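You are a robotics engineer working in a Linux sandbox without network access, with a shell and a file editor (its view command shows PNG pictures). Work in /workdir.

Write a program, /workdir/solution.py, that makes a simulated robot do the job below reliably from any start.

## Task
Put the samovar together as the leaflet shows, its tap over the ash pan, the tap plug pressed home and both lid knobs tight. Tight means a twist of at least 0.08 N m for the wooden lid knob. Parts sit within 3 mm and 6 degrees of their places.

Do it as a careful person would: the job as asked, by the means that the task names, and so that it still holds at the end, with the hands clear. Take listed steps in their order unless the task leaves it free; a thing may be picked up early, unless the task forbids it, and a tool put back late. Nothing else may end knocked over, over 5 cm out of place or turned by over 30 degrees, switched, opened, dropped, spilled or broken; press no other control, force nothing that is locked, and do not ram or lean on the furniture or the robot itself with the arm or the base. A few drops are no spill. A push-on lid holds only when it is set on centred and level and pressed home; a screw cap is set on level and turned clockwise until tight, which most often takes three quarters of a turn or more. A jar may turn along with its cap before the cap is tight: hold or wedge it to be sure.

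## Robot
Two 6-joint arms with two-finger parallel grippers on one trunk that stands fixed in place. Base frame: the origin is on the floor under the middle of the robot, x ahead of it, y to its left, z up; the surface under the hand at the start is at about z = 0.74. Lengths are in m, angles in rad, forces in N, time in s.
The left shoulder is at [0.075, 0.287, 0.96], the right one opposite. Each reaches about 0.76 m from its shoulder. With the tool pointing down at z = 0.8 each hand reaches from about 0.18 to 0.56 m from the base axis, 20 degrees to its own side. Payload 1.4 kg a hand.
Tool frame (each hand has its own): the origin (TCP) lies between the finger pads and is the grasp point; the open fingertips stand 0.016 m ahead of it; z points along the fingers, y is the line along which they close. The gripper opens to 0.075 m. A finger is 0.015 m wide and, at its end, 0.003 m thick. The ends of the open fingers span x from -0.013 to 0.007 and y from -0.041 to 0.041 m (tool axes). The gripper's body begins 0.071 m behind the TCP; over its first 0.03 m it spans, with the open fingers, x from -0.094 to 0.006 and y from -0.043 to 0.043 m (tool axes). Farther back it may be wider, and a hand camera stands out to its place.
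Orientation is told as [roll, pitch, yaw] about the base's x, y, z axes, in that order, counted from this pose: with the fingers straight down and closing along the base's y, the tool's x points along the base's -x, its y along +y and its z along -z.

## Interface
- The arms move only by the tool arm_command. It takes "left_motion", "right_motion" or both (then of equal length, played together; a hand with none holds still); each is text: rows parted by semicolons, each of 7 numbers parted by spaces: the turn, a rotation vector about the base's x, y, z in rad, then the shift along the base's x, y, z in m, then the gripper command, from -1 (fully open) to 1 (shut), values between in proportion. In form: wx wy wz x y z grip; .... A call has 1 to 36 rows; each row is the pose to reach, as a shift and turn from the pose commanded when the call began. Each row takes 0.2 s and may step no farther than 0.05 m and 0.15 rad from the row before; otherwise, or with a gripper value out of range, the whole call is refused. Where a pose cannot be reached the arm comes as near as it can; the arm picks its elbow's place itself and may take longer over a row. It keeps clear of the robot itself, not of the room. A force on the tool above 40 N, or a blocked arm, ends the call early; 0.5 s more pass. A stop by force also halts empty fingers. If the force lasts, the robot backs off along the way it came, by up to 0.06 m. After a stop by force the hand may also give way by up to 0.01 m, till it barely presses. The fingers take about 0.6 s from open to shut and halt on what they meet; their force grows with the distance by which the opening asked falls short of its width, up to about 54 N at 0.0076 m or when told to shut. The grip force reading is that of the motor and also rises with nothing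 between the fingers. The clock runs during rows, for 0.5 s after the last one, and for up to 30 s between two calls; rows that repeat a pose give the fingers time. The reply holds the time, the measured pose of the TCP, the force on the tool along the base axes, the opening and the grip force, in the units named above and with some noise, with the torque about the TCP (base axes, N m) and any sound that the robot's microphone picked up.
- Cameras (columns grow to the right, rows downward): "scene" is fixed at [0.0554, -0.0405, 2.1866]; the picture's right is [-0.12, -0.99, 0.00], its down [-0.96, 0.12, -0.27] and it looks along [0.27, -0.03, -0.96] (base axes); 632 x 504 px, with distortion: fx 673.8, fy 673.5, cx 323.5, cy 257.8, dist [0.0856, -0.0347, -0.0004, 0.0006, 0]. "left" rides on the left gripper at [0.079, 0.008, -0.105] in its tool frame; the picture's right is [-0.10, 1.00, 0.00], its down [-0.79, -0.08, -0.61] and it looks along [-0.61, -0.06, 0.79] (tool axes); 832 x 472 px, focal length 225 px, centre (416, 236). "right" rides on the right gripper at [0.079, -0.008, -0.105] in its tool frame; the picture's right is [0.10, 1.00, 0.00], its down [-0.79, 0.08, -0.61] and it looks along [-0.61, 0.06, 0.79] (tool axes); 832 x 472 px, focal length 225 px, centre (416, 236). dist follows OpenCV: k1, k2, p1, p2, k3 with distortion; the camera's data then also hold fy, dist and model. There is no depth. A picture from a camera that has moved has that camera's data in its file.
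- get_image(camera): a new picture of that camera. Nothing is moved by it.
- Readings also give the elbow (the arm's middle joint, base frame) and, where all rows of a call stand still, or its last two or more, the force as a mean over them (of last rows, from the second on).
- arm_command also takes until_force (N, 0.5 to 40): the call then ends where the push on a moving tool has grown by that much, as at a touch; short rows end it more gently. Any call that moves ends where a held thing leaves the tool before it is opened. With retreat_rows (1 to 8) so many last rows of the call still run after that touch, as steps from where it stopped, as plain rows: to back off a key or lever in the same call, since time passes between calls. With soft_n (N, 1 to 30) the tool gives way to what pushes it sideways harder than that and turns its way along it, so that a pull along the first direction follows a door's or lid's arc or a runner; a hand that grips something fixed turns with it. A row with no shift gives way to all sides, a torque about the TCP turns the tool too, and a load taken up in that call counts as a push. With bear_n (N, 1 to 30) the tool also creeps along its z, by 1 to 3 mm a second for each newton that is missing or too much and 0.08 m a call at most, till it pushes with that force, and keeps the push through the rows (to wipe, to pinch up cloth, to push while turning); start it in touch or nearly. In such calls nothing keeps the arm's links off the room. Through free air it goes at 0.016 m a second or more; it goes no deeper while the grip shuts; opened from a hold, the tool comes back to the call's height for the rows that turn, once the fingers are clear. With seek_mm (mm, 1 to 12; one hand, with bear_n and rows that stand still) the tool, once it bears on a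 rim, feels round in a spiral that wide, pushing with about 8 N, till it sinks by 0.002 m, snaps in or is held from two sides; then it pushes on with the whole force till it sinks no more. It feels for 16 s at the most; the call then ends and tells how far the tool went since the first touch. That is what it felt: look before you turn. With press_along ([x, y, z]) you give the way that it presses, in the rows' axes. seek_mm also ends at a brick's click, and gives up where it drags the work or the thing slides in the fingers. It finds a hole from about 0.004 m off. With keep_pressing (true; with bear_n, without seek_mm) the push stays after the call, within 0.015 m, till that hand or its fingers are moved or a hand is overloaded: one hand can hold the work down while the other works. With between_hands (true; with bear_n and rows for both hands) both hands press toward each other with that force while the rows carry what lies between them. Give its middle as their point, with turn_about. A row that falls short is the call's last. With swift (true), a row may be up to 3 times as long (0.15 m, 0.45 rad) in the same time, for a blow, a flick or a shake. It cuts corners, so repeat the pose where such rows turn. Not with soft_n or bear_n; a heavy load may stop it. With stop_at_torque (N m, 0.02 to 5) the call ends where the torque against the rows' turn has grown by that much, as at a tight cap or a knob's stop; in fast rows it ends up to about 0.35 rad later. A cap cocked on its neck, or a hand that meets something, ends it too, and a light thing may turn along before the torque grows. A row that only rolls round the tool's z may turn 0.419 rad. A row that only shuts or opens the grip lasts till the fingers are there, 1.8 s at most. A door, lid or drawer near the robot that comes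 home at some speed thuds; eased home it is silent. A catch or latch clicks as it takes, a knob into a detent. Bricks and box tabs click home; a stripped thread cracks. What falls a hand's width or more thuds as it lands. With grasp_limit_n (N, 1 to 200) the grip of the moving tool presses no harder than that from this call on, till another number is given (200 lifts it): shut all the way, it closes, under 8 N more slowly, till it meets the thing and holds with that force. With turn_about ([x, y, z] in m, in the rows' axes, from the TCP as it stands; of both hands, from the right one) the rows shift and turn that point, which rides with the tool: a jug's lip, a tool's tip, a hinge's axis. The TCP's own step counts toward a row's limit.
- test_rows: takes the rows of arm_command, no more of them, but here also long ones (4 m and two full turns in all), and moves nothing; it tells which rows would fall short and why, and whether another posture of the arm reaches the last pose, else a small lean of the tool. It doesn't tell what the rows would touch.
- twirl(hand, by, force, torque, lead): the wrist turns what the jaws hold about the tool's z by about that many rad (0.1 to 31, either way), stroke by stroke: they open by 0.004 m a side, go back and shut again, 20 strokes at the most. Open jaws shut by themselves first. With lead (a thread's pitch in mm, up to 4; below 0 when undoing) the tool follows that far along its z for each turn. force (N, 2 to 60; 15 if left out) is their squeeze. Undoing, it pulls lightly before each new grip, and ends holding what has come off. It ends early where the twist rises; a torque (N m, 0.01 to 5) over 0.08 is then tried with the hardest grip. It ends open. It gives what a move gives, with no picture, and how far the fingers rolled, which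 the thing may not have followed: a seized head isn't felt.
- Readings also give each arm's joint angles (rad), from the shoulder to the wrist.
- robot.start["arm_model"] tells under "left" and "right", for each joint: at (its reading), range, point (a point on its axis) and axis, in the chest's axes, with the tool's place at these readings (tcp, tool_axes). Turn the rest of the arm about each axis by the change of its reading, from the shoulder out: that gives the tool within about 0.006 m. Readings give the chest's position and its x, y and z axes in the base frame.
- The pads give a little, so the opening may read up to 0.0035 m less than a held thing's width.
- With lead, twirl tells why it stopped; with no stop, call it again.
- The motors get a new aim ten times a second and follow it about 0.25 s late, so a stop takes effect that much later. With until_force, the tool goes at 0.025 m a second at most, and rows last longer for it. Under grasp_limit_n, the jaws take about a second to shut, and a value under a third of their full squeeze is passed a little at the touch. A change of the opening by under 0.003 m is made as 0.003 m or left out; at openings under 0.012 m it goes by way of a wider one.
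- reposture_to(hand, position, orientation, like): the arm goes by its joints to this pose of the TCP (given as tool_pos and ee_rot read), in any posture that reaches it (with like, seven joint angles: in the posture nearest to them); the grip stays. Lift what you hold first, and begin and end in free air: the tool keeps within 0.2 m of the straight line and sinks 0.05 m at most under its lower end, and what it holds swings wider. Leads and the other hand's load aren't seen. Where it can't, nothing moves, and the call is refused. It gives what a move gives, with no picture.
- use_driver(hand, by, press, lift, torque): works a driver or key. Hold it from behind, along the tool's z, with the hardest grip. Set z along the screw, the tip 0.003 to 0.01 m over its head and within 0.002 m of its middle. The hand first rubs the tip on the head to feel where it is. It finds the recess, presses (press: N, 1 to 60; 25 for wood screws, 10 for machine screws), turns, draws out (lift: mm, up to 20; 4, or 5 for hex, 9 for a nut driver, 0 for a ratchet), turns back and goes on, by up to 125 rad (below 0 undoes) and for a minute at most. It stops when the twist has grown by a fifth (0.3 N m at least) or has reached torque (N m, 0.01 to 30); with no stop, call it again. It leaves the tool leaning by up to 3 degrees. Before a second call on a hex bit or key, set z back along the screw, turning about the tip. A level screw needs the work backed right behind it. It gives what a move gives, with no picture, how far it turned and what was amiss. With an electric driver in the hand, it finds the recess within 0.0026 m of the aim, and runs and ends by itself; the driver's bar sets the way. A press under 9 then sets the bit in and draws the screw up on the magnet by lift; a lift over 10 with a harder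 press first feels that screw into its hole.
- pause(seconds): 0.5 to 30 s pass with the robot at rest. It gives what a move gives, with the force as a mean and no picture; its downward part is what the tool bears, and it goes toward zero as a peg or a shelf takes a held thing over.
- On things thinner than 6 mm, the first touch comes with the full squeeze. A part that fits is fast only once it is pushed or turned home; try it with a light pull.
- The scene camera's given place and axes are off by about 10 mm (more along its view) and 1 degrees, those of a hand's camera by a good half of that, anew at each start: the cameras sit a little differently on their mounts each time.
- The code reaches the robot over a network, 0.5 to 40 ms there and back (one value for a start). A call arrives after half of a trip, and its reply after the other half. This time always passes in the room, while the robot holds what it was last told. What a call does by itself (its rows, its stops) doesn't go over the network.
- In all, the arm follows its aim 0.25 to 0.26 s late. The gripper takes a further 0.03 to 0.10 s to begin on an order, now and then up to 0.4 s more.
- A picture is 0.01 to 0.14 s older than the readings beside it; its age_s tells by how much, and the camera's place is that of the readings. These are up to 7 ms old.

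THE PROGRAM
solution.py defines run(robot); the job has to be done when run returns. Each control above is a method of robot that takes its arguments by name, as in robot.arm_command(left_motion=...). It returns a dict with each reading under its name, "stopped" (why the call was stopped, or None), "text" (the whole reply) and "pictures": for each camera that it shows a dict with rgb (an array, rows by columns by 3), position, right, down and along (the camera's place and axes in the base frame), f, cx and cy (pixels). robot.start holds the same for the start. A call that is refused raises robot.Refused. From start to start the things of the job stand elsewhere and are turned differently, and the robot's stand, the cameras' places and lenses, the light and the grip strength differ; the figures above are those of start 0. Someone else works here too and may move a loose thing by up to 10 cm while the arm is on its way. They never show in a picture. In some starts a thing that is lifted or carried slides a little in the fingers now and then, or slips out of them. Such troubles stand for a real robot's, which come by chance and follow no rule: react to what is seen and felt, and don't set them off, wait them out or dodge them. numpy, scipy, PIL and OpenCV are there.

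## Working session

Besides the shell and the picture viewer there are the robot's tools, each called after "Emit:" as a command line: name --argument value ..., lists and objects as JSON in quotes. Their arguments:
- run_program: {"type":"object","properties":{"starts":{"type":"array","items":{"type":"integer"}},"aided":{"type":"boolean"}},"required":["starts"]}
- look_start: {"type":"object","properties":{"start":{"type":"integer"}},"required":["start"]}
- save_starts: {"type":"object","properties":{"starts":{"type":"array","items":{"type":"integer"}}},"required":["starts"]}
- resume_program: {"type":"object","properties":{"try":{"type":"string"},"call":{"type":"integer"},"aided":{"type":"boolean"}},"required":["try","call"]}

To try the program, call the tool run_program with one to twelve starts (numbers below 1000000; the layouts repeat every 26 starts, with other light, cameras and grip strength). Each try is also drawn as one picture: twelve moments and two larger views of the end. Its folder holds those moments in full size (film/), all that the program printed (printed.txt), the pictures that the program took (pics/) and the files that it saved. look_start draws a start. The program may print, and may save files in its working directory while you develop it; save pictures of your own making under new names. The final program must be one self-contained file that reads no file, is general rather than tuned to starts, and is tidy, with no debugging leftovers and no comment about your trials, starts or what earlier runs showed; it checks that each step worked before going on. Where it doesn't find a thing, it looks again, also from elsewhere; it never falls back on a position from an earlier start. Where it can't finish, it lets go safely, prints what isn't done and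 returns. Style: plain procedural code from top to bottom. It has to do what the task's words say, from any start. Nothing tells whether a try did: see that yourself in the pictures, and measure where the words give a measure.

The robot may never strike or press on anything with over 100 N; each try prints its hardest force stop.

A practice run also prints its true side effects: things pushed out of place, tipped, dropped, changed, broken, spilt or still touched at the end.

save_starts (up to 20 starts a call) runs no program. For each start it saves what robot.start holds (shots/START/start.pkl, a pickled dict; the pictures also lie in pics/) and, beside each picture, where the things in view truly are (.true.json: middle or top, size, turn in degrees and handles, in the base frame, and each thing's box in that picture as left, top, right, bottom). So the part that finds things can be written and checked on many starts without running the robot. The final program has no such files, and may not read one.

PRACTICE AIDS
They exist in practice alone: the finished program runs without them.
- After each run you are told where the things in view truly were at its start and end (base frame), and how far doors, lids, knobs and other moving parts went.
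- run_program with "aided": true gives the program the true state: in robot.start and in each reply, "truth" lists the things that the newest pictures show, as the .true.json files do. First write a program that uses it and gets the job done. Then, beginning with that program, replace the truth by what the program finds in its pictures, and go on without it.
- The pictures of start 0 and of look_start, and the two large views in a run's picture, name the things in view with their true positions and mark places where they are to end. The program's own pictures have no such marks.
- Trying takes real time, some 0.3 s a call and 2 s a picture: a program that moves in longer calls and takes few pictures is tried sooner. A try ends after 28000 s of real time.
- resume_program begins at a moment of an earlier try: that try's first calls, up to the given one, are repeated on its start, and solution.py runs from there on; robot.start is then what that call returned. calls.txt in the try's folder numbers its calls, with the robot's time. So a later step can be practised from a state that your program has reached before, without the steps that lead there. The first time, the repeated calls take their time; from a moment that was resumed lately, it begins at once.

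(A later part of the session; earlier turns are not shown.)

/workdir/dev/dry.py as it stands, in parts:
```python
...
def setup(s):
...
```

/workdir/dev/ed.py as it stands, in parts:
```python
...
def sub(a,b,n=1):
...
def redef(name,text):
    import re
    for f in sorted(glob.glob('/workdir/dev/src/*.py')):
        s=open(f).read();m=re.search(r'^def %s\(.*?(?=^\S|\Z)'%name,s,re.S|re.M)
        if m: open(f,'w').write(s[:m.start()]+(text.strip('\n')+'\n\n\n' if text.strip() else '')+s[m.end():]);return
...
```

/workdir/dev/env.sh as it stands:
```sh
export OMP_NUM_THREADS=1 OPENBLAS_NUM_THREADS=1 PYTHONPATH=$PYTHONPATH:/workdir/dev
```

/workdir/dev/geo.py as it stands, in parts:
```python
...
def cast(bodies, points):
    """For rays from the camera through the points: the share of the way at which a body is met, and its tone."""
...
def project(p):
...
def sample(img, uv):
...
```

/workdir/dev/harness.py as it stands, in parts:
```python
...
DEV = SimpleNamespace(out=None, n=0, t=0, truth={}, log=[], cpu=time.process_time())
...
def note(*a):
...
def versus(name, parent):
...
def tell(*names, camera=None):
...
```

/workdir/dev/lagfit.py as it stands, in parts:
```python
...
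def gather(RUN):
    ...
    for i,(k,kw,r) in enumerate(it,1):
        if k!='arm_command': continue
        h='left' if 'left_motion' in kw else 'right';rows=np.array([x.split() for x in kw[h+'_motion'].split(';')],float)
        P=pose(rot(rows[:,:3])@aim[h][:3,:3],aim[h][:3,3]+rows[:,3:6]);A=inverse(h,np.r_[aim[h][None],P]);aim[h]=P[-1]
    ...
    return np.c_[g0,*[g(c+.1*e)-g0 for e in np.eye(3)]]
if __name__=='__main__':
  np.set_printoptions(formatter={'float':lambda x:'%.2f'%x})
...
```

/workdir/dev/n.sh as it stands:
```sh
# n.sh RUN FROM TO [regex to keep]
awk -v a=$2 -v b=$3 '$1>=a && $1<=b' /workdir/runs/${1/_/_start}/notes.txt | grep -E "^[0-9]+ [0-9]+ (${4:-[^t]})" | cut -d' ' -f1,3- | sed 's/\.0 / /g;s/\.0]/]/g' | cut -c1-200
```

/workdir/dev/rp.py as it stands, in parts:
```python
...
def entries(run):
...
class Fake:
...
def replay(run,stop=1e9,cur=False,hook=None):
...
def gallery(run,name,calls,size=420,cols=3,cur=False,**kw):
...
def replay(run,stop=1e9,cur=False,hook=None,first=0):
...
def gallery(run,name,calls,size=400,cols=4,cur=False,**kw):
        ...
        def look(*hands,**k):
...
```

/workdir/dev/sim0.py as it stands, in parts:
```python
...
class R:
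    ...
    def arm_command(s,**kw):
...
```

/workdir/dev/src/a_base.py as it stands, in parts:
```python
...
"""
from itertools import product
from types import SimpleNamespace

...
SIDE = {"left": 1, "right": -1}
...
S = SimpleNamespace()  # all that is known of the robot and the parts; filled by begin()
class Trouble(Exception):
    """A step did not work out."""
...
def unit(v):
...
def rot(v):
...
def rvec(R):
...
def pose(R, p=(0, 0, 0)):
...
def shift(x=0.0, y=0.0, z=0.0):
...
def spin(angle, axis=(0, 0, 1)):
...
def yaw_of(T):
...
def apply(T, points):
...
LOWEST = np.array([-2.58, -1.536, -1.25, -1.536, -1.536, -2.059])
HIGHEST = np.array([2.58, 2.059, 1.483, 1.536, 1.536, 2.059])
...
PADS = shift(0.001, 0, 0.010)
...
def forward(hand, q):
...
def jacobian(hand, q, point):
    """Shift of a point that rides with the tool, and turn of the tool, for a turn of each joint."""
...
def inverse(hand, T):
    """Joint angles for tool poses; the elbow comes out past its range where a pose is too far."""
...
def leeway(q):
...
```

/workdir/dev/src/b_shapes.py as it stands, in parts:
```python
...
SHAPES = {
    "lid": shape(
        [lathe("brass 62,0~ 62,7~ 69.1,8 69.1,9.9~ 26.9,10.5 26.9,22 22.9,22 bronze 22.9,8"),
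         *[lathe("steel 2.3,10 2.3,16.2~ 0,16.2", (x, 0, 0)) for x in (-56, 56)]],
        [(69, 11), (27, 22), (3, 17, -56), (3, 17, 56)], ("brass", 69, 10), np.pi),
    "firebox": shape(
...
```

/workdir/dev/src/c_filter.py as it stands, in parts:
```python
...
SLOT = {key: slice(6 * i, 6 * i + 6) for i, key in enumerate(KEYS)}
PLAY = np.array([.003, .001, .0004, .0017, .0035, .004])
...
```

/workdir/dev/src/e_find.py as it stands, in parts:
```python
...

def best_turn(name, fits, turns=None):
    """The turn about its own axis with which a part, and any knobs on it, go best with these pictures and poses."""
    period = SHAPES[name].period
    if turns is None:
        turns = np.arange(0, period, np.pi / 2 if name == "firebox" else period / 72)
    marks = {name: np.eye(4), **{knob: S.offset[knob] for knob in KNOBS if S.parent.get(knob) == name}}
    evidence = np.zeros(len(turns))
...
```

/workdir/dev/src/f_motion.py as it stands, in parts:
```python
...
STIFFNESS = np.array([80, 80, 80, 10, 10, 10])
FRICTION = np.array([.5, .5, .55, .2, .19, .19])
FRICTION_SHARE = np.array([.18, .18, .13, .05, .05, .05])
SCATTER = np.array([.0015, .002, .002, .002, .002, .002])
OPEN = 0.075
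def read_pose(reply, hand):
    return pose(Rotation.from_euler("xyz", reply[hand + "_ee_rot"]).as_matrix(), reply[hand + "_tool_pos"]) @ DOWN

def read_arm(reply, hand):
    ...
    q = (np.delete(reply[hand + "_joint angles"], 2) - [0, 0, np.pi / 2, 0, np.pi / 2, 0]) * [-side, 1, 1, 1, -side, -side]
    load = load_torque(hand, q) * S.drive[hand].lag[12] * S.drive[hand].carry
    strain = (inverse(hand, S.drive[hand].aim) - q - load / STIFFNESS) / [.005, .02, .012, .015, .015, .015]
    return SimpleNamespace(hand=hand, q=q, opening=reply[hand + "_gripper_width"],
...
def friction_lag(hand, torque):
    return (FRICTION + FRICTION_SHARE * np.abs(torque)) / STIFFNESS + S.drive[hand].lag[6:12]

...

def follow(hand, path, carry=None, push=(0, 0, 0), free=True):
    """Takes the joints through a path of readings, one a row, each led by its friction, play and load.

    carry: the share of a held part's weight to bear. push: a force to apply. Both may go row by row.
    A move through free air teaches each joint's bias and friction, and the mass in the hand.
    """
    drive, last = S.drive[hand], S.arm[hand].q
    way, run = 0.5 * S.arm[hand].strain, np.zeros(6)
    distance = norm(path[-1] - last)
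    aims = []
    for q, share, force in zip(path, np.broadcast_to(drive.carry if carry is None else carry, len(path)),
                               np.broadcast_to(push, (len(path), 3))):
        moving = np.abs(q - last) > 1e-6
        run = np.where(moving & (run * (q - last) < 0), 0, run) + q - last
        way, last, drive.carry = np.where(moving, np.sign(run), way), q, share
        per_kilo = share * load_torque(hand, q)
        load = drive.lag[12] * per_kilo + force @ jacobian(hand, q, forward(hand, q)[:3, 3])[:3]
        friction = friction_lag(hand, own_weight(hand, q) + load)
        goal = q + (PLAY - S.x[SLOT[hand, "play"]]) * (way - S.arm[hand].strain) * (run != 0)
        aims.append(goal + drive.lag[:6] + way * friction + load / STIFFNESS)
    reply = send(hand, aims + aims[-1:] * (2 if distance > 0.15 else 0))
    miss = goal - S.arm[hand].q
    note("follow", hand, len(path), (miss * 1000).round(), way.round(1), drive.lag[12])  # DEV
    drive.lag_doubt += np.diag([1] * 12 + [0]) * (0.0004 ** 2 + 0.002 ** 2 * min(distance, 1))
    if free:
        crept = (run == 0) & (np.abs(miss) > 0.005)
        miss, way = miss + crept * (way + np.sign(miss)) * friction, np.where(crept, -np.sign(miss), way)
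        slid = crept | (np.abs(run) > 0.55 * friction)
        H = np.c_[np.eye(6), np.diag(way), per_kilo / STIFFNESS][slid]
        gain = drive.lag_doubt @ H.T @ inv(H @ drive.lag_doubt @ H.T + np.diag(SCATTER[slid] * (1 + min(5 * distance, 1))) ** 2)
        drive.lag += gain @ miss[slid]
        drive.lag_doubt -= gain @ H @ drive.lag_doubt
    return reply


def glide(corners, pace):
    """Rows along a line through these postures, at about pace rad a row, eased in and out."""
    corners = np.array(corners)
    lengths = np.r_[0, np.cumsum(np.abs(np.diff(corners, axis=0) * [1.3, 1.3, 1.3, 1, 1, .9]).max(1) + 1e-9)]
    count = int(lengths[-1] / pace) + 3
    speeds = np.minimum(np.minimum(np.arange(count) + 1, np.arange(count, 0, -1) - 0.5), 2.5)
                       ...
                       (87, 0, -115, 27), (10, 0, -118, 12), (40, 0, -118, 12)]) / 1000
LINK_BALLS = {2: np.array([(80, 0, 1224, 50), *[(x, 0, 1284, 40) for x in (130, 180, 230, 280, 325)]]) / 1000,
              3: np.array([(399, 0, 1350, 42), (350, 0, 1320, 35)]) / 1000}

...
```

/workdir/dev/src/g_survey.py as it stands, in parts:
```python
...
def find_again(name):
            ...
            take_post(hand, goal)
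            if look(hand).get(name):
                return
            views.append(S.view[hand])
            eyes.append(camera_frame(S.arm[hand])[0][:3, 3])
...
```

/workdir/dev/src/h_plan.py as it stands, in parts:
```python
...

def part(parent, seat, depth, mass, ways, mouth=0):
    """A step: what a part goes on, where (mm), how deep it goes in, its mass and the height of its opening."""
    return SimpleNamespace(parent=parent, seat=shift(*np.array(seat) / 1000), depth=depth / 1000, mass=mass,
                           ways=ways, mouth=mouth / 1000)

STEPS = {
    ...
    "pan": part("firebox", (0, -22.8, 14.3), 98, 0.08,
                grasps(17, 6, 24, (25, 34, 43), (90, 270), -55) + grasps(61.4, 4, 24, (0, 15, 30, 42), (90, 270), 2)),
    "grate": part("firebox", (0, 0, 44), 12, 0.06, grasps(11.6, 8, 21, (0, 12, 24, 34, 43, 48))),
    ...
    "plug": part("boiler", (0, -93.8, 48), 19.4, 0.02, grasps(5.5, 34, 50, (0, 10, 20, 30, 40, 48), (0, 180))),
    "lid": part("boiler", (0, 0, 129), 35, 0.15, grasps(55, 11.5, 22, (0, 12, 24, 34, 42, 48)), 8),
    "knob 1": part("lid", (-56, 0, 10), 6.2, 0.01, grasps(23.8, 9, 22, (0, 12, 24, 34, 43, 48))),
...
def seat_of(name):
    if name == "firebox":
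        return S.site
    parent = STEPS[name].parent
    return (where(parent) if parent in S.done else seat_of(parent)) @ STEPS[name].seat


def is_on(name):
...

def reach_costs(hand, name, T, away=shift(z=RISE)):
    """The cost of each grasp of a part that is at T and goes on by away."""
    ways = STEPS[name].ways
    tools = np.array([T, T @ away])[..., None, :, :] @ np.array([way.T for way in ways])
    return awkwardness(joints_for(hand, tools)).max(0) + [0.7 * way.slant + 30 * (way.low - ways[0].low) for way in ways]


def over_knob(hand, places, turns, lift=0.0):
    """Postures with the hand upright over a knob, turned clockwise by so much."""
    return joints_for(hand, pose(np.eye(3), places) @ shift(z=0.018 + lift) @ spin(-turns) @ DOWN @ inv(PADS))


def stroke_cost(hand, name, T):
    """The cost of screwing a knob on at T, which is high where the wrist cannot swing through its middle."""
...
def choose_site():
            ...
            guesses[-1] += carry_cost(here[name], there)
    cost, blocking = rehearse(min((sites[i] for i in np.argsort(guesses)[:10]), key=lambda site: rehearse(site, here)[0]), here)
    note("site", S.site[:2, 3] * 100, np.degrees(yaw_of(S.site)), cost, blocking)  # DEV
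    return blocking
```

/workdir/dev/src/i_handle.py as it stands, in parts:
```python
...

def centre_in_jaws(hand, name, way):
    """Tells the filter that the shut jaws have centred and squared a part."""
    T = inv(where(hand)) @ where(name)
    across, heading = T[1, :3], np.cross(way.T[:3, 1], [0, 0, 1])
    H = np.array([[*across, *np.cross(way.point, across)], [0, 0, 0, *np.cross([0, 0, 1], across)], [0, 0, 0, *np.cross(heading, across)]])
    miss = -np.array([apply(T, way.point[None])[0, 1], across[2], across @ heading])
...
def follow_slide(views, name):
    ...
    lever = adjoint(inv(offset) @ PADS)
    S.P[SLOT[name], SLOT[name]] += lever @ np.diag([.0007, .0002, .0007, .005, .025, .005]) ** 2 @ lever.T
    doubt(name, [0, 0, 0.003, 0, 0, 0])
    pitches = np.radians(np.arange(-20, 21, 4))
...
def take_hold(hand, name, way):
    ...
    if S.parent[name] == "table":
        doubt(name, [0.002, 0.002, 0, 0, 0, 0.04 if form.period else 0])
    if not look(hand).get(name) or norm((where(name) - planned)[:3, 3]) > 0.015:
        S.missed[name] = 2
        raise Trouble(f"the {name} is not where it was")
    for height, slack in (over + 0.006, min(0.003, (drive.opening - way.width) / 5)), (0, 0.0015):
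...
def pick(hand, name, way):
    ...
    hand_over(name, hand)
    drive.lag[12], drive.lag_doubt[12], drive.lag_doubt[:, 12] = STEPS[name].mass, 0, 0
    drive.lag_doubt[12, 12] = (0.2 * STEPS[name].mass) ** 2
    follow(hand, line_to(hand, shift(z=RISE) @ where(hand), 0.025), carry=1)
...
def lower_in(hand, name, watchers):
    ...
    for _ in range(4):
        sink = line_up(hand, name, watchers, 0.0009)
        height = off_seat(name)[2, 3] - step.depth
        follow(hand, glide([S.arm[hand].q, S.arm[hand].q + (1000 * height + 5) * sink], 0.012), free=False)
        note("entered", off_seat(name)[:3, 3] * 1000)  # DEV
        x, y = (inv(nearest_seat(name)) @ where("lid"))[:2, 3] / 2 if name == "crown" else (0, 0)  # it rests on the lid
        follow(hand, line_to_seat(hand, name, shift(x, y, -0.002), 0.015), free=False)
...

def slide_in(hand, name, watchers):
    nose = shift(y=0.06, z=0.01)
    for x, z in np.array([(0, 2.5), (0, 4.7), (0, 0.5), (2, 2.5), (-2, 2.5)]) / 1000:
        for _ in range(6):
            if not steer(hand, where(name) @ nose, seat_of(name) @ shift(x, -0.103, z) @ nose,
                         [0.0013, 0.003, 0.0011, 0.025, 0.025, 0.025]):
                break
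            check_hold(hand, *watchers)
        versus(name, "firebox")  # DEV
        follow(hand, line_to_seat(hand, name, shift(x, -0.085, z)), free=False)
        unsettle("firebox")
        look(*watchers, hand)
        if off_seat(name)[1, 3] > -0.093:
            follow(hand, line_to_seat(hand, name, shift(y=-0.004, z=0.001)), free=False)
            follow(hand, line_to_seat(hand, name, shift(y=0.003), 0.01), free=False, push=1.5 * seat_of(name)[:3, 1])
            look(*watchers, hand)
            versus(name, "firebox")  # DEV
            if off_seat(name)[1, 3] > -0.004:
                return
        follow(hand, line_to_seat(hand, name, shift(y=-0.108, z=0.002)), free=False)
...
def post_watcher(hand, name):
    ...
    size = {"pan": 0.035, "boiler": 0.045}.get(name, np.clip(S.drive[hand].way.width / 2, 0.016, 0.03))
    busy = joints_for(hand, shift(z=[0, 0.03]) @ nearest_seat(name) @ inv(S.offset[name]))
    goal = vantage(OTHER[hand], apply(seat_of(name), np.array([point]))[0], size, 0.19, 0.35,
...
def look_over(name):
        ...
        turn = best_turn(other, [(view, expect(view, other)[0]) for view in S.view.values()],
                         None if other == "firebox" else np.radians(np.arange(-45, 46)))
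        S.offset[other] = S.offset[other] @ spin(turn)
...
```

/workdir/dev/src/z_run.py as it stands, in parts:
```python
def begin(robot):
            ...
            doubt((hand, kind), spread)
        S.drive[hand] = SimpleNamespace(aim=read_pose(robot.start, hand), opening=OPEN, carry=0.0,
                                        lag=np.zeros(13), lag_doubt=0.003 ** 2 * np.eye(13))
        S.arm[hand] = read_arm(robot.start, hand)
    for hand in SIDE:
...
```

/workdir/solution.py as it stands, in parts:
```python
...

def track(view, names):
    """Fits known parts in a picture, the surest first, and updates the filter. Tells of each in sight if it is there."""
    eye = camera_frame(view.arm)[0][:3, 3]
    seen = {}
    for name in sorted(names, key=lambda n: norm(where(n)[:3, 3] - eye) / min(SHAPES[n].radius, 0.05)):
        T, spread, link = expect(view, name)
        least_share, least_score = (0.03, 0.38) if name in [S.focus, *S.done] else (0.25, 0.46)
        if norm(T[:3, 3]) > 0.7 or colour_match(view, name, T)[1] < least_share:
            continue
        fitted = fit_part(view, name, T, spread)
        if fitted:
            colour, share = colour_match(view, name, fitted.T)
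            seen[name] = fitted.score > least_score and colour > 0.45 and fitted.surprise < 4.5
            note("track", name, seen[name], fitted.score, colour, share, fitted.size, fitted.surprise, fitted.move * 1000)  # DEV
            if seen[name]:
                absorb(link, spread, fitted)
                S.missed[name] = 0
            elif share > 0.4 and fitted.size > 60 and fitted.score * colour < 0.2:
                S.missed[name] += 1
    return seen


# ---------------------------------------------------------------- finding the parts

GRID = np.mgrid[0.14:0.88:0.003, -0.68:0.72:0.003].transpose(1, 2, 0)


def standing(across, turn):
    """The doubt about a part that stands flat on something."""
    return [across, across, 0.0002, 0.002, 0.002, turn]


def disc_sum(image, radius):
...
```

```bash
cd /workdir/dev; . env.sh; python - <<'X'
exec(open('lagfit.py').read().split("if __name__")[0])
for RUN,n in ('026_8',185),('024_14',197):
  for i,e in enumerate(entries(RUN)):
    if i==n-1 or i==n-2 or i==n-3:
        if e[0]=='arm_command': prev=e[2]
    if i==n:
        k,kw,r=e;h='left' if 'left_motion' in kw else 'right';rows=np.array([x.split() for x in kw[h+'_motion'].split(';')],float)
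        print(len(rows),(rows[-6:,3:6]*1000).round().tolist(),(np.subtract(r[h+'_tool_pos'],prev[h+'_tool_pos'])*1000),r['time']-prev['time']);break
X
./n.sh 026_8 170 190 'plan|vantage|TROUBLE|steer' | cut -c1-110;  ./n.sh 026_1 945 1043 'grip|versus crown|entered|vantage' | cut -c1-100; python - <<'X' | tail -1
exec(open('rp.py').read())
gallery('026_1','crown',list(range(953,968)),size=300,cols=5)
X
```

```text
8 [[8.0, 3.0, 39.0], [8.0, 3.0, 48.0], [8.0, 4.0, 54.0], [8.0, 4.0, 56.0], [8.0, 4.0, 56.0], [8.0, 4.0, 56.0]] [3.3 1.0 28.7] 1.5
24 [[57.0, 276.0, -6.0], [51.0, 289.0, -7.0], [47.0, 297.0, -8.0], [46.0, 300.0, -8.0], [46.0, 300.0, -8.0], [46.0, 300.0, -8.0]] [61.2 240.4 1.1] 4.800000000000011
172 steer left [0 -2 0.7] [-0.6 0.1 -0.5] 1.11
175 steer left [-0.4 0.2 -0.4] [-0.3 0.6 -0.1] 0.66
185 TROUBLE the left arm stopped: out of reach
187 plan grate -1.09 left 12.00 True [27.9 -12.1] [18 54 -16 37 -0 1] [-62 51 -22 46 0 -4]
960 grip crown 59.40 60.00 53.00
965 vantage right 0.24 15.11 0.82
975 versus crown true [-8.8 10.2 177] yaw -64 tilt 1 mine [-0.3 0.6 177.2] [1.1 -1.2 148.4]
976 entered [-0.7 0.3 20.9]
980 versus crown true [-9.8 10.4 166] yaw -64 tilt 7 mine [-3.3 3.1 169.9] [3.7 -1.3 148.5]
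998 versus crown true [-7.2 8.6 172] yaw -64 tilt 9 mine [0.1 0.2 177.8] [1.2 -0.9 148.3]
999 entered [0.5 -0.4 19.1]
1003 versus crown true [-6.2 8.3 166] yaw -63 tilt 7 mine [-0.4 0.5 169.9] [3.9 -0.9 148.5]
1024 versus crown true [-8.8 10.2 172] yaw -64 tilt 8 mine [-1.8 2.5 177.3] [2 -0.9 148.5]
1025 entered [2.8 -1.3 19.2]
1029 versus crown true [-9.1 9.2 166] yaw -64 tilt 7 mine [-2.3 2 170.1] [3.7 -2 148.2]
1035 versus crown true [-7.5 7.7 172] yaw -64 tilt 9 mine [-0.4 0.1 177.8] [1.3 -0.7 147.9]
1036 entered [0.7 0.2 18.7]
1040 versus crown true [-5 9 166] yaw -65 tilt 7 mine [1.6 1.6 170.5] [3.2 -1.9 147.4]
```

View /tmp/a.png

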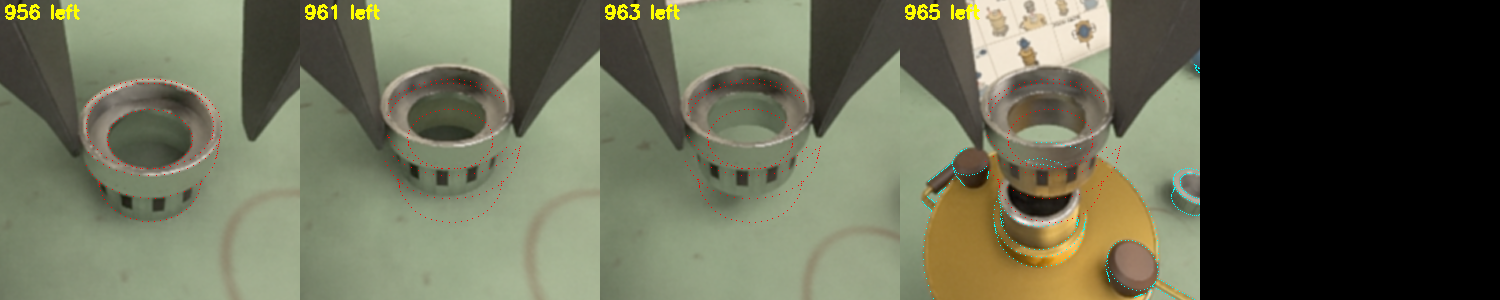

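```bash
cd /workdir/dev; . env.sh; cat ../runs/02[56]_*/notes.txt | awk '$3=="grip"{g=$4;n=$1;hit=0} $3=="track"&&$1==n+1&&$4==g{s=($4=="knob")?$7:$6; if($4!="knob"||1) a[g]=a[g]" "s} $3=="slide"{k=$4; s=(k=="knob")?$6:$5; if(!(k in lo)||s<lo[k])lo[k]=s; sum[k]+=s;c[k]++} END{for(k in a)print k,a[k],"| hold min",lo[k],"mean",sum[k]/c[k]}'; ./n.sh 026_1 950 965 'steer|track crown|slide'; python - <<'X' | tail -3
exec(open('rp.py').read())
replay('026_8',185,first=180)
a,ra=arm_balls('left',S.arm['left'].q,.03);b,rb=arm_balls('right',S.arm['right'].q,S.arm['right'].opening)
G=norm(a[:,None]-b,axis=2)-ra[:,None]-rb
print(len(a),[(int(i)-132,int(j)-132,round(G[i,j]*1000)) for i,j in zip(*np.unravel_index(np.argsort(G.ravel())[:8],G.shape))],np.degrees(S.arm['left'].q),np.degrees(S.arm['right'].q))
print([round(x*1000) for x in G[132:].min(1)],[round(x*1000) for x in G[:,132:].min(0)])
X
```

```text
pan  0.50 0.37 0.56 0.58 0.56 0.49 0.56 0.59 0.57 0.60 0.58 0.49 | hold min 0.24 mean 0.495748
crown  0.58 0.11 0.56 0.58 | hold min 0.09 mean 0.314444
cap  0.39 0.49 0.59 0.60 0.49 | hold min 0.54 mean 0.627917
strainer  0.48 0.46 0.49 | hold min 0.39 mean 0.425185
lid  0.47 0.56 0.62 | hold min 0.40 mean 0.556667
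knob  0.71 0.71 0.71 0.59 0.69 0.71 0.72 0.70 0.69 0.70 0.69 0.69 0.69 | hold min 0.43 mean 0.624943
firebox  0.51 0.64 0.68 0.68 0.62 0.59 0.52 0.64 | hold min 0.16 mean 0.600714
plug  0.41 | hold min 0.37 mean 0.566
grate  0.65 0.68 0.64 | hold min 0.46 mean 0.519565
teapot  0.59 0.57 0.63 0.58 | hold min 0.52 mean 0.591379
boiler  0.65 0.59 0.63 0.61 | hold min 0.31 mean 0.564615
951 track crown True 0.61 0.96 1.00 555.29 0.84 [0.3 0.5 0.1 -0.1 -0.5 0.1]
951 steer left [-2.1 -0.4 -0.8] [-0.1 -0.8 -0.4] 1.02
952 steer left [0.5 0.6 2.5] [-0 -0.8 -0.1] 1.12
953 steer left [1 -1 4] [-0.4 -0.5 -0.1] 1.53
956 track crown True 0.60 0.93 0.99 543.60 1.00 [0.5 0.4 0.3 -0.2 -0.6 0]
956 steer left [4.3 5 -2.5] [1 -1.1 1.2] 4.86
957 steer left [-3.1 -2.3 -4.7] [-0.6 0.3 -0.2] 4.13
958 steer left [2.7 5.1 -2] [1.4 -0.8 0.6] 4.34
961 track crown False 0.11 0.71 0.91 453.36 1.35 [1 -0.1 0.5 6.4 7.2 -0]
963 slide crown 0.09 0.31 0.00
965 slide crown 0.17 0.31 4.00
Trying again, since the left arm stopped: out of reach.
159 [(25, 19, 44), (25, 21, 45), (25, 20, 53), (25, 22, 57), (26, 19, 73), (26, 21, 74), (26, 20, 75), (25, 23, 83)] [-53.7 29.6 17.0 20.7 14.6 31.4] [26.7 69.8 -55.2 75.4 -3.3 -64.1]
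[109, 106, 108, 131, 129, 120, 154, 147, 119, 175, 146, 117, 112, 105, 103, 106, 165, 156, 162, 306, 242, 200, 162, 129, 101, 44, 73] [189, 163, 134, 188, 162, 136, 190, 164, 138, 194, 169, 140, 134, 124, 119, 117, 183, 162, 173, 44, 53, 45, 57, 83, 115, 169, 147]
```

```bash
cd /workdir/dev; . env.sh; cat > e1.py <<'X'
from ed import *
sub('''from itertools import product
''','''import re
from itertools import product
''')
redef('send','''
def reset_aim(hand, T, spread):
    """Takes T for the pose that a hand is commanded to, which the robot does not tell."""
    drive = S.drive[hand]
    drive.aim, drive.lag_doubt[:6], drive.lag_doubt[:, :6] = T, 0, 0
    drive.lag_doubt[:6, :6] = np.diag(spread * np.array([1, 1, 1, 3, 3, 3])) ** 2


def send(hand, aims):
    """Plays joint aims as rows."""
    drive = S.drive[hand]
    poses, last = [], inverse(hand, drive.aim)
    for aim in np.clip(aims, LOWEST, HIGHEST):
        step = inv(forward(hand, last)) @ forward(hand, aim)
        count = int(max(norm(step[:3, 3]) / 0.046, norm(rvec(step)) / 0.14)) + 1
        poses.extend(forward(hand, np.linspace(last, aim, count + 1)[1:]))
        last = aim
    for first in range(0, len(poses), 36):
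        batch = np.array(poses[first:first + 36])
        try:
            reply = S.robot.arm_command(**{hand + "_motion": rows_to(hand, batch)})
        except S.robot.Refused as refusal:
            raise Trouble(f"a move of the {hand} arm was refused: {refusal}")
        drive.aim, short = batch[-1], re.search(r"out of reach.*?rows? (\\d+)", reply["text"])
        if reply["stopped"]:
            for each in SIDE:
                reset_aim(each, read_pose(reply, each), 0.02 if each == hand or held_by(each) else 0.001)
        elif short:
            reset_aim(hand, batch[int(short[1]) - 1], 0.015)
        take_in(reply)
        if reply["stopped"] or short:
            raise Trouble(f"the {hand} arm {reply['stopped'] or 'fell short'}".split(";")[0])
    return reply
''')
redef('follow','''
def follow(hand, path, carry=None, push=(0, 0, 0), free=True):
    """Takes the joints through a path of readings, one a row, each led by its friction, play and load.

    carry: the share of a held part's weight to bear. push: a force to apply. Both may go row by row.
    A move through free air teaches the commanded pose, each joint's friction and the mass in the hand.
    """
    drive, last = S.drive[hand], S.arm[hand].q
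    way, run = 0.5 * S.arm[hand].strain, np.zeros(6)
    distance = norm(path[-1] - last)
    aims = []
    for q, share, force in zip(path, np.broadcast_to(drive.carry if carry is None else carry, len(path)),
                               np.broadcast_to(push, (len(path), 3))):
        moving = np.abs(q - last) > 1e-6
        run = np.where(moving & (run * (q - last) < 0), 0, run) + q - last
        way, last, drive.carry = np.where(moving, np.sign(run), way), q, share
        per_kilo, weight = share * load_torque(hand, q), own_weight(hand, q)
        load = drive.mass * per_kilo + force @ jacobian(hand, q, forward(hand, q)[:3, 3])[:3]
        friction = friction_lag(hand, weight + load)
        goal = q + (PLAY - S.x[SLOT[hand, "play"]]) * (way - S.arm[hand].strain) * (run != 0)
        aims.append(goal + way * friction + (load + DROOP * weight) / STIFFNESS)
    reply = send(hand, aims + aims[-1:] * (2 if distance > 0.15 else 0))
    note("follow", hand, len(path), ((goal - S.arm[hand].q) * 1000).round(), way.round(1), drive.mass, int(free))  # DEV
    slid = (np.abs(run) > 0.7 * friction) & (aims[-1] > LOWEST) & (aims[-1] < HIGHEST)
    if free and slid.any():
        J = jacobian(hand, inverse(hand, drive.aim), drive.aim[:3, 3])
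        H = np.c_[-np.linalg.pinv(np.r_[J[:3], drive.aim[:3, :3].T @ J[3:]]), np.diag(way), per_kilo / STIFFNESS]
        learn_lag(drive, H[slid], (goal - S.arm[hand].q)[slid], (SCATTER + 0.05 * friction)[slid])
    return reply


def learn_lag(drive, H, miss, scatter):
    """Updates what follow() teaches. A miss far beyond the expected counts little, since it comes from a touch."""
    spread = H @ drive.lag_doubt @ H.T + np.diag(scatter) ** 2
    spread += np.diag(np.maximum((miss / 2) ** 2 - np.diag(spread), 0))
    gain = drive.lag_doubt @ H.T @ inv(spread)
    change = gain @ miss
    drive.lag_doubt += np.diag([0.0001] * 3 + [0.0002] * 9 + [0]) ** 2 - gain @ H @ drive.lag_doubt
    drive.aim = shift(*change[:3]) @ drive.aim @ pose(rot(change[3:6]))
    drive.friction += change[6:12]
    drive.mass += change[12]
''')
sub('''SCATTER = np.array''','''DROOP = 0.045  # the share of the arm's own weight that the motors do not allow for
SCATTER = np.array''')
sub('S.drive[hand].lag[6:12]','S.drive[hand].friction')
sub('S.drive[hand].lag[12]','S.drive[hand].mass',0)
sub('drive.lag[12], drive','drive.mass, drive')
sub('(0.2 * STEPS[name].mass)','(0.12 * STEPS[name].mass)')
sub('''    strain = (inverse(hand, S.drive[hand].aim) - q - load / STIFFNESS) /''','''    strain = (inverse(hand, S.drive[hand].aim) - q - load / STIFFNESS) /''')
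sub('''        S.drive[hand] = SimpleNamespace(aim=read_pose(robot.start, hand), opening=OPEN, carry=0.0,
                                        lag=np.zeros(13), lag_doubt=0.003 ** 2 * np.eye(13))
''','''        S.drive[hand] = SimpleNamespace(opening=OPEN, carry=0.0, mass=0.0, friction=np.zeros(6), lag_doubt=0.003 ** 2 * np.eye(13))
        reset_aim(hand, read_pose(robot.start, hand), 0.001)
''')
sub('FRICTION = np.array([.5, .5, .55, .2, .19, .19])','FRICTION = np.array([.6, .55, .75, .19, .185, .16])')
sub('''LINK_BALLS = {2: np.array([(80, 0, 1224, 50), *[(x, 0, 1284, 40) for x in (130, 180, 230, 280, 325)]]) / 1000,
              3: np.array([(399, 0, 1350, 42), (350, 0, 1320, 35)]) / 1000}''','''LINK_BALLS = {2: np.array([(80, 0, 1224, 58), *[(x, 0, 1284, 47) for x in (130, 180, 230, 280, 325)]]) / 1000,
              3: np.array([(399, 0, 1350, 48), (350, 0, 1320, 42)]) / 1000}''')
sub('shift(z=[0, 0.03]) @ nearest_seat','shift(z=[0, 0.04]) @ nearest_seat')
# entry by one joint
redef('line_up','''
def enter(hand, name, watchers, aside=np.eye(4)):
    """Lines a part up just before its seat and takes it in by one joint alone, which keeps its way true."""
    step, joint = STEPS[name], int(name != "pan")
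    for _ in range(6):
        entry = nearest_seat(name) @ way_out(name, step.depth) @ aside
        out = entry[:3, :3] @ way_out(name, 1)[:3, 3]
        q = joints_for(hand, entry @ inv(S.offset[name]))
        sweep = jacobian(hand, q, (entry @ step.mouth)[:3, 3])[:3, joint]
        inward = -np.eye(6)[joint] / (out @ sweep)
        wanted = tool_at(S.arm[hand], q - 0.005 * inward) @ S.offset[name]
        if not steer(hand, where(name) @ step.mouth, wanted @ step.mouth, [0.0009] * 3 + [0.025, 0.025, 0.03], 0.0025 * inward):
            break
        check_hold(hand, *watchers)
    versus(name, step.parent)  # DEV
    gap = out @ ((where(name) - entry) @ step.mouth)[:3, 3]
    follow(hand, glide([S.arm[hand].q, S.arm[hand].q + (gap + (0.005 if joint else 0.007)) * inward], 0.012), free=False)
    note("entered", off_seat(name)[:3, 3] * 1000)  # DEV
''')
sub('''        sink = line_up(hand, name, watchers, 0.0009)
        height = off_seat(name)[2, 3] - step.depth
        follow(hand, glide([S.arm[hand].q, S.arm[hand].q + (1000 * height + 5) * sink], 0.012), free=False)
        note("entered", off_seat(name)[:3, 3] * 1000)  # DEV
''','''        enter(hand, name, watchers)
''')
redef('slide_in','''
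def slide_in(hand, name, watchers):
    for x, z in np.array([(0, 2.5), (0, 4.2), (0, 0.8), (1.8, 2.5), (-1.8, 2.5)]) / 1000:
        enter(hand, name, watchers, shift(x, 0, z))
        follow(hand, line_to_seat(hand, name, shift(0, -0.082, 0.002)), free=False, push=0.7 * seat_of(name)[:3, 1])
        unsettle("firebox", 0.001, 0.015)
        look(*watchers, hand)
        if off_seat(name)[1, 3] > -0.092:
            follow(hand, line_to_seat(hand, name, shift(y=-0.004, z=0.001)), free=False)
            follow(hand, line_to_seat(hand, name, shift(y=0.003), 0.01), free=False, push=1.5 * seat_of(name)[:3, 1])
            unsettle("firebox", 0.001, 0.015)
            look(*watchers, hand)
            versus(name, "firebox")  # DEV
            if off_seat(name)[1, 3] > -0.004:
                return
        follow(hand, line_to_seat(hand, name, shift(y=-0.108, z=0.002)), free=False)
        check_hold(hand, *watchers)
    raise Trouble("the pan does not go in")
''')
sub('''def part(parent, seat, depth, mass, ways, mouth=0):
    """A step: what a part goes on, where (mm), how deep it goes in, its mass and the height of its opening."""''','''def part(parent, seat, depth, mass, ways, mouth=(0, 0, 0)):
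    """A step: what a part goes on, where (mm), how deep it goes in, its mass, its grasps and its point that enters first."""''')
sub('mouth=mouth / 1000)','mouth=shift(*np.array(mouth) / 1000))')
sub('(0, 12, 24, 34, 42, 48)), 8),','(0, 12, 24, 34, 42, 48)), (0, 0, 8)),')
sub('(0, 15, 30, 42), (90, 270), 2)),','(0, 15, 30, 42), (90, 270), 2), (0, 60, 10)),')
redef('stroke_cost','''
def fitting_cost(hand, name, T):
    """The cost of a seat at T: the arm should swing the pan straight in, and the wrist a knob through its middle."""
    if name == "pan":
        outward = (T @ shift(y=-0.04))[:2, 3] - [0.06, 0.3 * SIDE[hand]]
        return 3 / max(abs(unit(outward) @ T[:2, 0]), 0.05) - 3
    if name in KNOBS:
        q = over_knob(hand, T[:3, 3], np.arange(0, 2 * np.pi, 0.1), 0.021)
        return 3 * np.abs(q[leeway(q) > 0.07, 5]).min(initial=9)
    return 0
''')
sub('stroke_cost','fitting_cost',0)
redef('reach_costs','''
def reach_costs(hand, name, T, away=shift(z=RISE)):
    """The cost of each grasp of a part that is at T and goes on by away. A heavy part must not bend the arm too far."""
    ways = STEPS[name].ways
    tools = np.array([T, T @ away])[..., None, :, :] @ np.array([way.T for way in ways])
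    slants, lows = np.array([(way.slant, way.low - ways[0].low) for way in ways]).T
    reach = norm(tools[0, ..., :2, 3] - [0.06, 0.3 * SIDE[hand]], axis=-1)
    bend = STEPS[name].mass * (0.33 * reach ** 2 + 0.08 * np.sin(slants) ** 2)
    return awkwardness(joints_for(hand, tools)).max(0) + 0.7 * slants + 30 * lows + 50 * np.maximum(bend - 0.125, 0)
''')
# slot
sub('''def best_turn(name''','''def slot_turn(fits):
    """The quarter turn of the firebox that brings its slot, darker than the wall beside it, to the front."""
    turns, evidence = np.radians([0, 90, -90, 180]), np.array([0.01, 0, 0, 0])
    x, z = np.mgrid[-.052:.052:53j, .025:.035:6j].reshape(2, -1)
    for (view, T), (i, turn) in product(fits, enumerate(turns)):
        points = apply(T @ spin(turn), np.c_[x, np.full(len(x), -0.06), z])
        facing = unit(points.mean(0)) @ (T @ spin(turn))[:3, 1]
        shown = in_sight(view, project(points)) & (cast(neighbours(view, "firebox", T), points)[0] > 1)
        if facing > 0.15 and shown.mean() > 0.75:
            light = np.log((sample(view.fine, project(points)) * view.gain).mean(1) + 10)
            darker = np.percentile(light[shown & (np.abs(x) > 0.037)], 25) - np.percentile(light[shown & (np.abs(x) < 0.031)], 15)
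            evidence[i] += min(facing, 0.6) * (np.clip(darker, 0, 0.6) - 0.2)
    note("turn", "slot", evidence * 10)  # DEV
    return turns[evidence.argmax()]


def best_turn(name''')
sub('''    period = SHAPES[name].period
    if turns is None:
        turns = np.arange(0, period, np.pi / 2 if name == "firebox" else period / 72)
''','''    if name == "firebox":
        return slot_turn(fits)
    period = SHAPES[name].period
    if turns is None:
        turns = np.arange(0, period, period / 72)
''')
sub('''                         None if other == "firebox" else np.radians(np.arange(-45, 46)))''','''                         np.radians(np.arange(-45, 46)))''')
redef('track','''
def track(view, names):
    """Fits known parts in a picture, the surest first, and updates the filter. Tells of each in sight if it is there."""
    eye = camera_frame(view.arm)[0][:3, 3]
    seen = {}
    for name in sorted(names, key=lambda n: norm(where(n)[:3, 3] - eye) / min(SHAPES[n].radius, 0.05)):
        T, spread, link = expect(view, name)
        least_share, least_score = (0.03, 0.38) if name in [S.focus, *S.done] else (0.25, 0.46)
        share = colour_match(view, name, T)[1] if norm(T[:3, 3]) < 0.7 else 0
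        fitted = share >= least_share and fit_part(view, name, T, spread)
        if not fitted:
            continue
        if S.parent[name] == "table" and share > 0.5 and (fitted.surprise > 3 or fitted.score < 0.48):
            nudge = standing(0.005, 0.06 if SHAPES[name].period else 0)
            wider = spread + np.diag(nudge) ** 2
            second = fit_part(view, name, T, wider)
            if (second and second.score > max(0.48, fitted.score + (0.08 if fitted.surprise < 3 else -0.01))
                    and colour_match(view, name, second.T)[0] > 0.7):
                doubt(name, nudge)
                fitted, spread = second, wider
                note("nudged", name, second.move * 1000)  # DEV
        colour, share = colour_match(view, name, fitted.T)
        unsure = share < 0.5 and name not in [S.focus, *S.done]
        seen[name] = fitted.score > least_score and colour > 0.45 and fitted.surprise < (2.5 if unsure else 4.5)
        note("track", name, seen[name], fitted.score, colour, share, fitted.size, fitted.surprise, fitted.move * 1000)  # DEV
        if seen[name]:
            absorb(link, spread, fitted)
            S.missed[name] = 0
        elif share > 0.4 and fitted.size > 60 and fitted.score * colour < 0.2:
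            S.missed[name] += 1
    return seen
''')
sub('''    S.P[SLOT[name], SLOT[name]] += lever @ np.diag([.0007, .0002, .0007, .005, .025, .005]) ** 2 @ lever.T
''','''    slip = 0.0007 if held_fast > 0.3 else 0.004
    S.P[SLOT[name], SLOT[name]] += lever @ np.diag([slip, .0002, slip, .005, .025, .005]) ** 2 @ lever.T
''')
sub('''        doubt(name, [0.002, 0.002, 0, 0, 0, 0.04 if form.period else 0])
''','''        doubt(name, [0.002, 0.002, 0, 0, 0, 0.04 if form.period else 0])
    else:
        unsettle(S.parent[name], 0.001, 0.06 if name in KNOBS else 0.01)
''')
sub('''    centre_in_jaws(hand, name, way)
    look(hand)
''','''    centre_in_jaws(hand, name, way)
    look(hand)
    if S.missed[name] or norm((where(name) @ way.T @ PADS - where(hand) @ PADS)[:2, 3]) > 0.005:
        raise Trouble(f"the {name} moved as the fingers shut")
''')
sub('''            if look(hand).get(name):
                return
''','''            if look(hand).get(name) and not SHAPES[name].period:
                return
''')
X
python e1.py; cat dry.py; python build.py; (python dry.py $(seq 0 2 25) > /tmp/d0.txt 2>&1 & python dry.py $(seq 1 2 25) > /tmp/d1.txt 2>&1; wait); cat /tmp/d0.txt /tmp/d1.txt | cut -c1-170 | head -40
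```

```text
"""plans every layout from the truth, without the robot"""
exec(open('rp.py').read());load()
import json
def setup(s):
    DEV.out=open('/tmp/notes%d.txt'%os.getpid(),'w');DEV.replay=1
    begin(SimpleNamespace(start=pickle.load(open('/workdir/shots/%d/start.pkl'%s,'rb'))))
    seen={}
    for k in s,s+26:
      for f in glob.glob('/workdir/shots/%d/pics/*.true.json'%k):
        d=json.load(open(f))
        for t in d['things'] if isinstance(d,dict) else d:
            if t['name'] in TRUE_NAMES: seen[t['name'],tuple(np.round(t['centre'],2))]=t
    for t in seen.values():
        n=TRUE_NAMES[t['name']]
        if n=='knob': n='knob 2' if 'knob 1' in S.parent and norm(where('knob 1')-true_pose(t))>.02 else 'knob 1'
        declare(n,'table',true_pose(t),standing(.001,.01))
    for h in SIDE: S.arm[h].q=parked(h)
    return [n for n in SHAPES if n not in S.parent]
if __name__=='__main__':
  for s in map(int,sys.argv[1:]):
    m=setup(s)
    if m: print(s,'unknown',m);continue
    t0=time.time();out=[]
    try:
        bl=choose_site();t1=time.time()-t0
        for name,aside in [(n,True) for n in bl]+[(n,False) for n in STEPS]:
            S.failed=[]
            for _ in range(3):
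                hand,way,place,final=plan(name,aside);declare(name,'table',place,standing(.001,.01))
                c=float(open(DEV.out.name).read().split('\n')[-2].replace('knob ','knob').split()[4])
                out.append('%s%s%s%s'%(name[:4] if name[0]!='k' else 'k'+name[-1],hand[0].upper(),'' if final else '>',' %.0f!'%c if c>6.5 else ''))
                if final or aside: break
            if not aside: S.done.append(name)
    except Trouble as e: out.append(str(e))
    print(s,(S.site[:2,3]*100).round().astype(int),round(np.degrees(yaw_of(S.site)))%360,len(out),' '.join(out),'%.0f/%.0fs'%(t1,time.time()-t0),flush=True)
2048 lines
Traceback (most recent call last):
  File "/workdir/dev/dry.py", line 25, in <module>
    bl=choose_site();t1=time.time()-t0
  File "<string>", line 1429, in choose_site
AttributeError: 'types.SimpleNamespace' object has no attribute 'edge'
Traceback (most recent call last):
  File "/workdir/dev/dry.py", line 25, in <module>
    bl=choose_site();t1=time.time()-t0
  File "<string>", line 1429, in choose_site
AttributeError: 'types.SimpleNamespace' object has no attribute 'edge'
```

```bash
cd /workdir/dev; . env.sh; sed -i "s/    for h in SIDE: S.arm\[h\].q=parked(h)/    for h in SIDE: S.arm[h].q=parked(h)\n    S.edge=np.clip(np.mean([where(n)[0,3] for n in S.parent])-.215,.18,.24)/" dry.py; (timeout 570 python dry.py $(seq 0 2 25) > /tmp/d0.txt 2>&1 & timeout 570 python dry.py $(seq 1 2 25) > /tmp/d1.txt 2>&1; wait); cat /tmp/d0.txt /tmp/d1.txt | awk '{s=$1" "$2$3$4" "$5" "$6; for(i=6;i<=NF;i++) if($i~/!/) s=s" "$(i-1)$i; else if($i=="no") s=s" FAIL "$(i+5); print s, $NF}'
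```

```text
0 [28-8]150 15 panL> 10/11s
2 [28-2]150 16 panL> 10/13s
4 [28-2]150 17 panL> 9/11s
6 [296]180 14 panR> 8/10s
8 [28-8]165 14 fireR 11/12s
10 [3114]180 15 panR> 9/10s
12 [3110]180 13 panL> 9/10s
14 [3216]180 15 panL> 9/10s
16 [2910]180 15 panL> 9/11s
18 [31-8]165 16 panL> 9/10s
20 [3012]180 14 panL> 10/11s
22 [288]165 15 panL> 10/12s
24 [288]165 15 panL> 11/12s
1 [3416]180 14 panL> 10/11s
3 [3014]180 14 panL> 9/10s
5 [3010]165 13 panL> 9/10s
7 [3010]180 14 panL> 9/10s
9 [3110]180 15 panR> 9/11s
11 [3012]180 14 panL> 9/11s
13 [3210]150 1 no FAIL pan 9/9s
15 [3112]180 14 panL> 9/10s
17 [3314]195 14 straL> 9/10s
19 [3110]180 16 gratL> 9/11s
21 [3110]180 15 panL> 11/13s
23 [3112]165 14 straL> 10/11s
25 [3014]180 15 panL> 10/12s
```

```bash
cd /workdir/dev; . env.sh; python - <<'X'
exec(open('dry.py').read().split('if __name__')[0])
setup(13);print(S.edge,{n:(where(n)[:2,3]*100).round().tolist() for n in S.parent});bl=choose_site();print(open(DEV.out.name).read())
print({n:[round(float(c.min()),1) for c in v.values()] for n,v in S.seat_costs.items()})
print([c.min() for c in both_costs('pan',where('pan')).values()],[reach_costs(h,'pan',where('pan')) for h in SIDE],np.degrees(yaw_of(where('pan'))))
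X
```

```text
0.22425808499903535 {'firebox': [53.0, -1.0], 'pan': [37.0, 14.0], 'grate': [61.0, 43.0], 'boiler': [58.0, 19.0], 'lid': [57.0, -18.0], 'crown': [38.0, -6.0], 'teapot': [54.0, -40.0], 'strainer': [32.0, -37.0], 'cap': [40.0, -30.0], 'plug': [31.0, 27.0], 'knob 1': [42.0, 29.0], 'knob 2': [36.0, 37.0], 'block': [31.0, 27.0]}
0 0 site [32.2 10.0] 150.00 114.52 ['pan', 'knob 1']

{'firebox': [0.3, 0.5], 'pan': [inf, inf], 'grate': [0.4, 0.5], 'boiler': [0.8, 1.0], 'plug': [0.5, inf], 'lid': [0.6, 0.8], 'knob 1': [3.2, inf], 'knob 2': [0.7, inf], 'crown': [0.6, 0.8], 'teapot': [0.8, 0.9], 'strainer': [0.9, 0.9], 'cap': [0.9, 1.0]}
[np.float64(0.3087073544250122), np.float64(0.530116184381493)] [array([0.8, 1.2, 2.3, 0.7, 1.0, 1.4, 0.1, 0.4, 0.8, 1.2, 0.1, 0.4, 1.0, 2.1]), array([0.3, 0.4, 0.5, inf, inf, inf, inf, 2.2, 0.3, 0.5, inf, inf, inf, inf])] -31.0
```

```bash
cd /workdir/dev; . env.sh; cat > e1.py <<'X'
from ed import *
sub('''    cost, blocking = rehearse(min((sites[i] for i in np.argsort(guesses)[:10]), key=lambda site: rehearse(site, here)[0]), here)
''','''    costs = np.full(len(sites), np.inf)
    for rank, i in enumerate(np.argsort(guesses)[:120]):
        if guesses[i] + min(0.3 * rank, 8) < costs.min():
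            costs[i] = rehearse(sites[i], here)[0]
    cost, blocking = rehearse(sites[costs.argmin()], here)
''')
X
python e1.py; python build.py; python dry.py 13 17 | cut -c1-200
```

```text
2052 lines
13 [31 -8] 165 16 panL> crowR> fireR panL gratL boilL plugL lidR k1L> k1R k2L> k2R crowR teapR straR capR 15/16s
17 [33 14] 195 14 straL> fireL panL gratL boilL plugL lidR k1L k2L> k2L crowR teapR straL capL 11/12s
```

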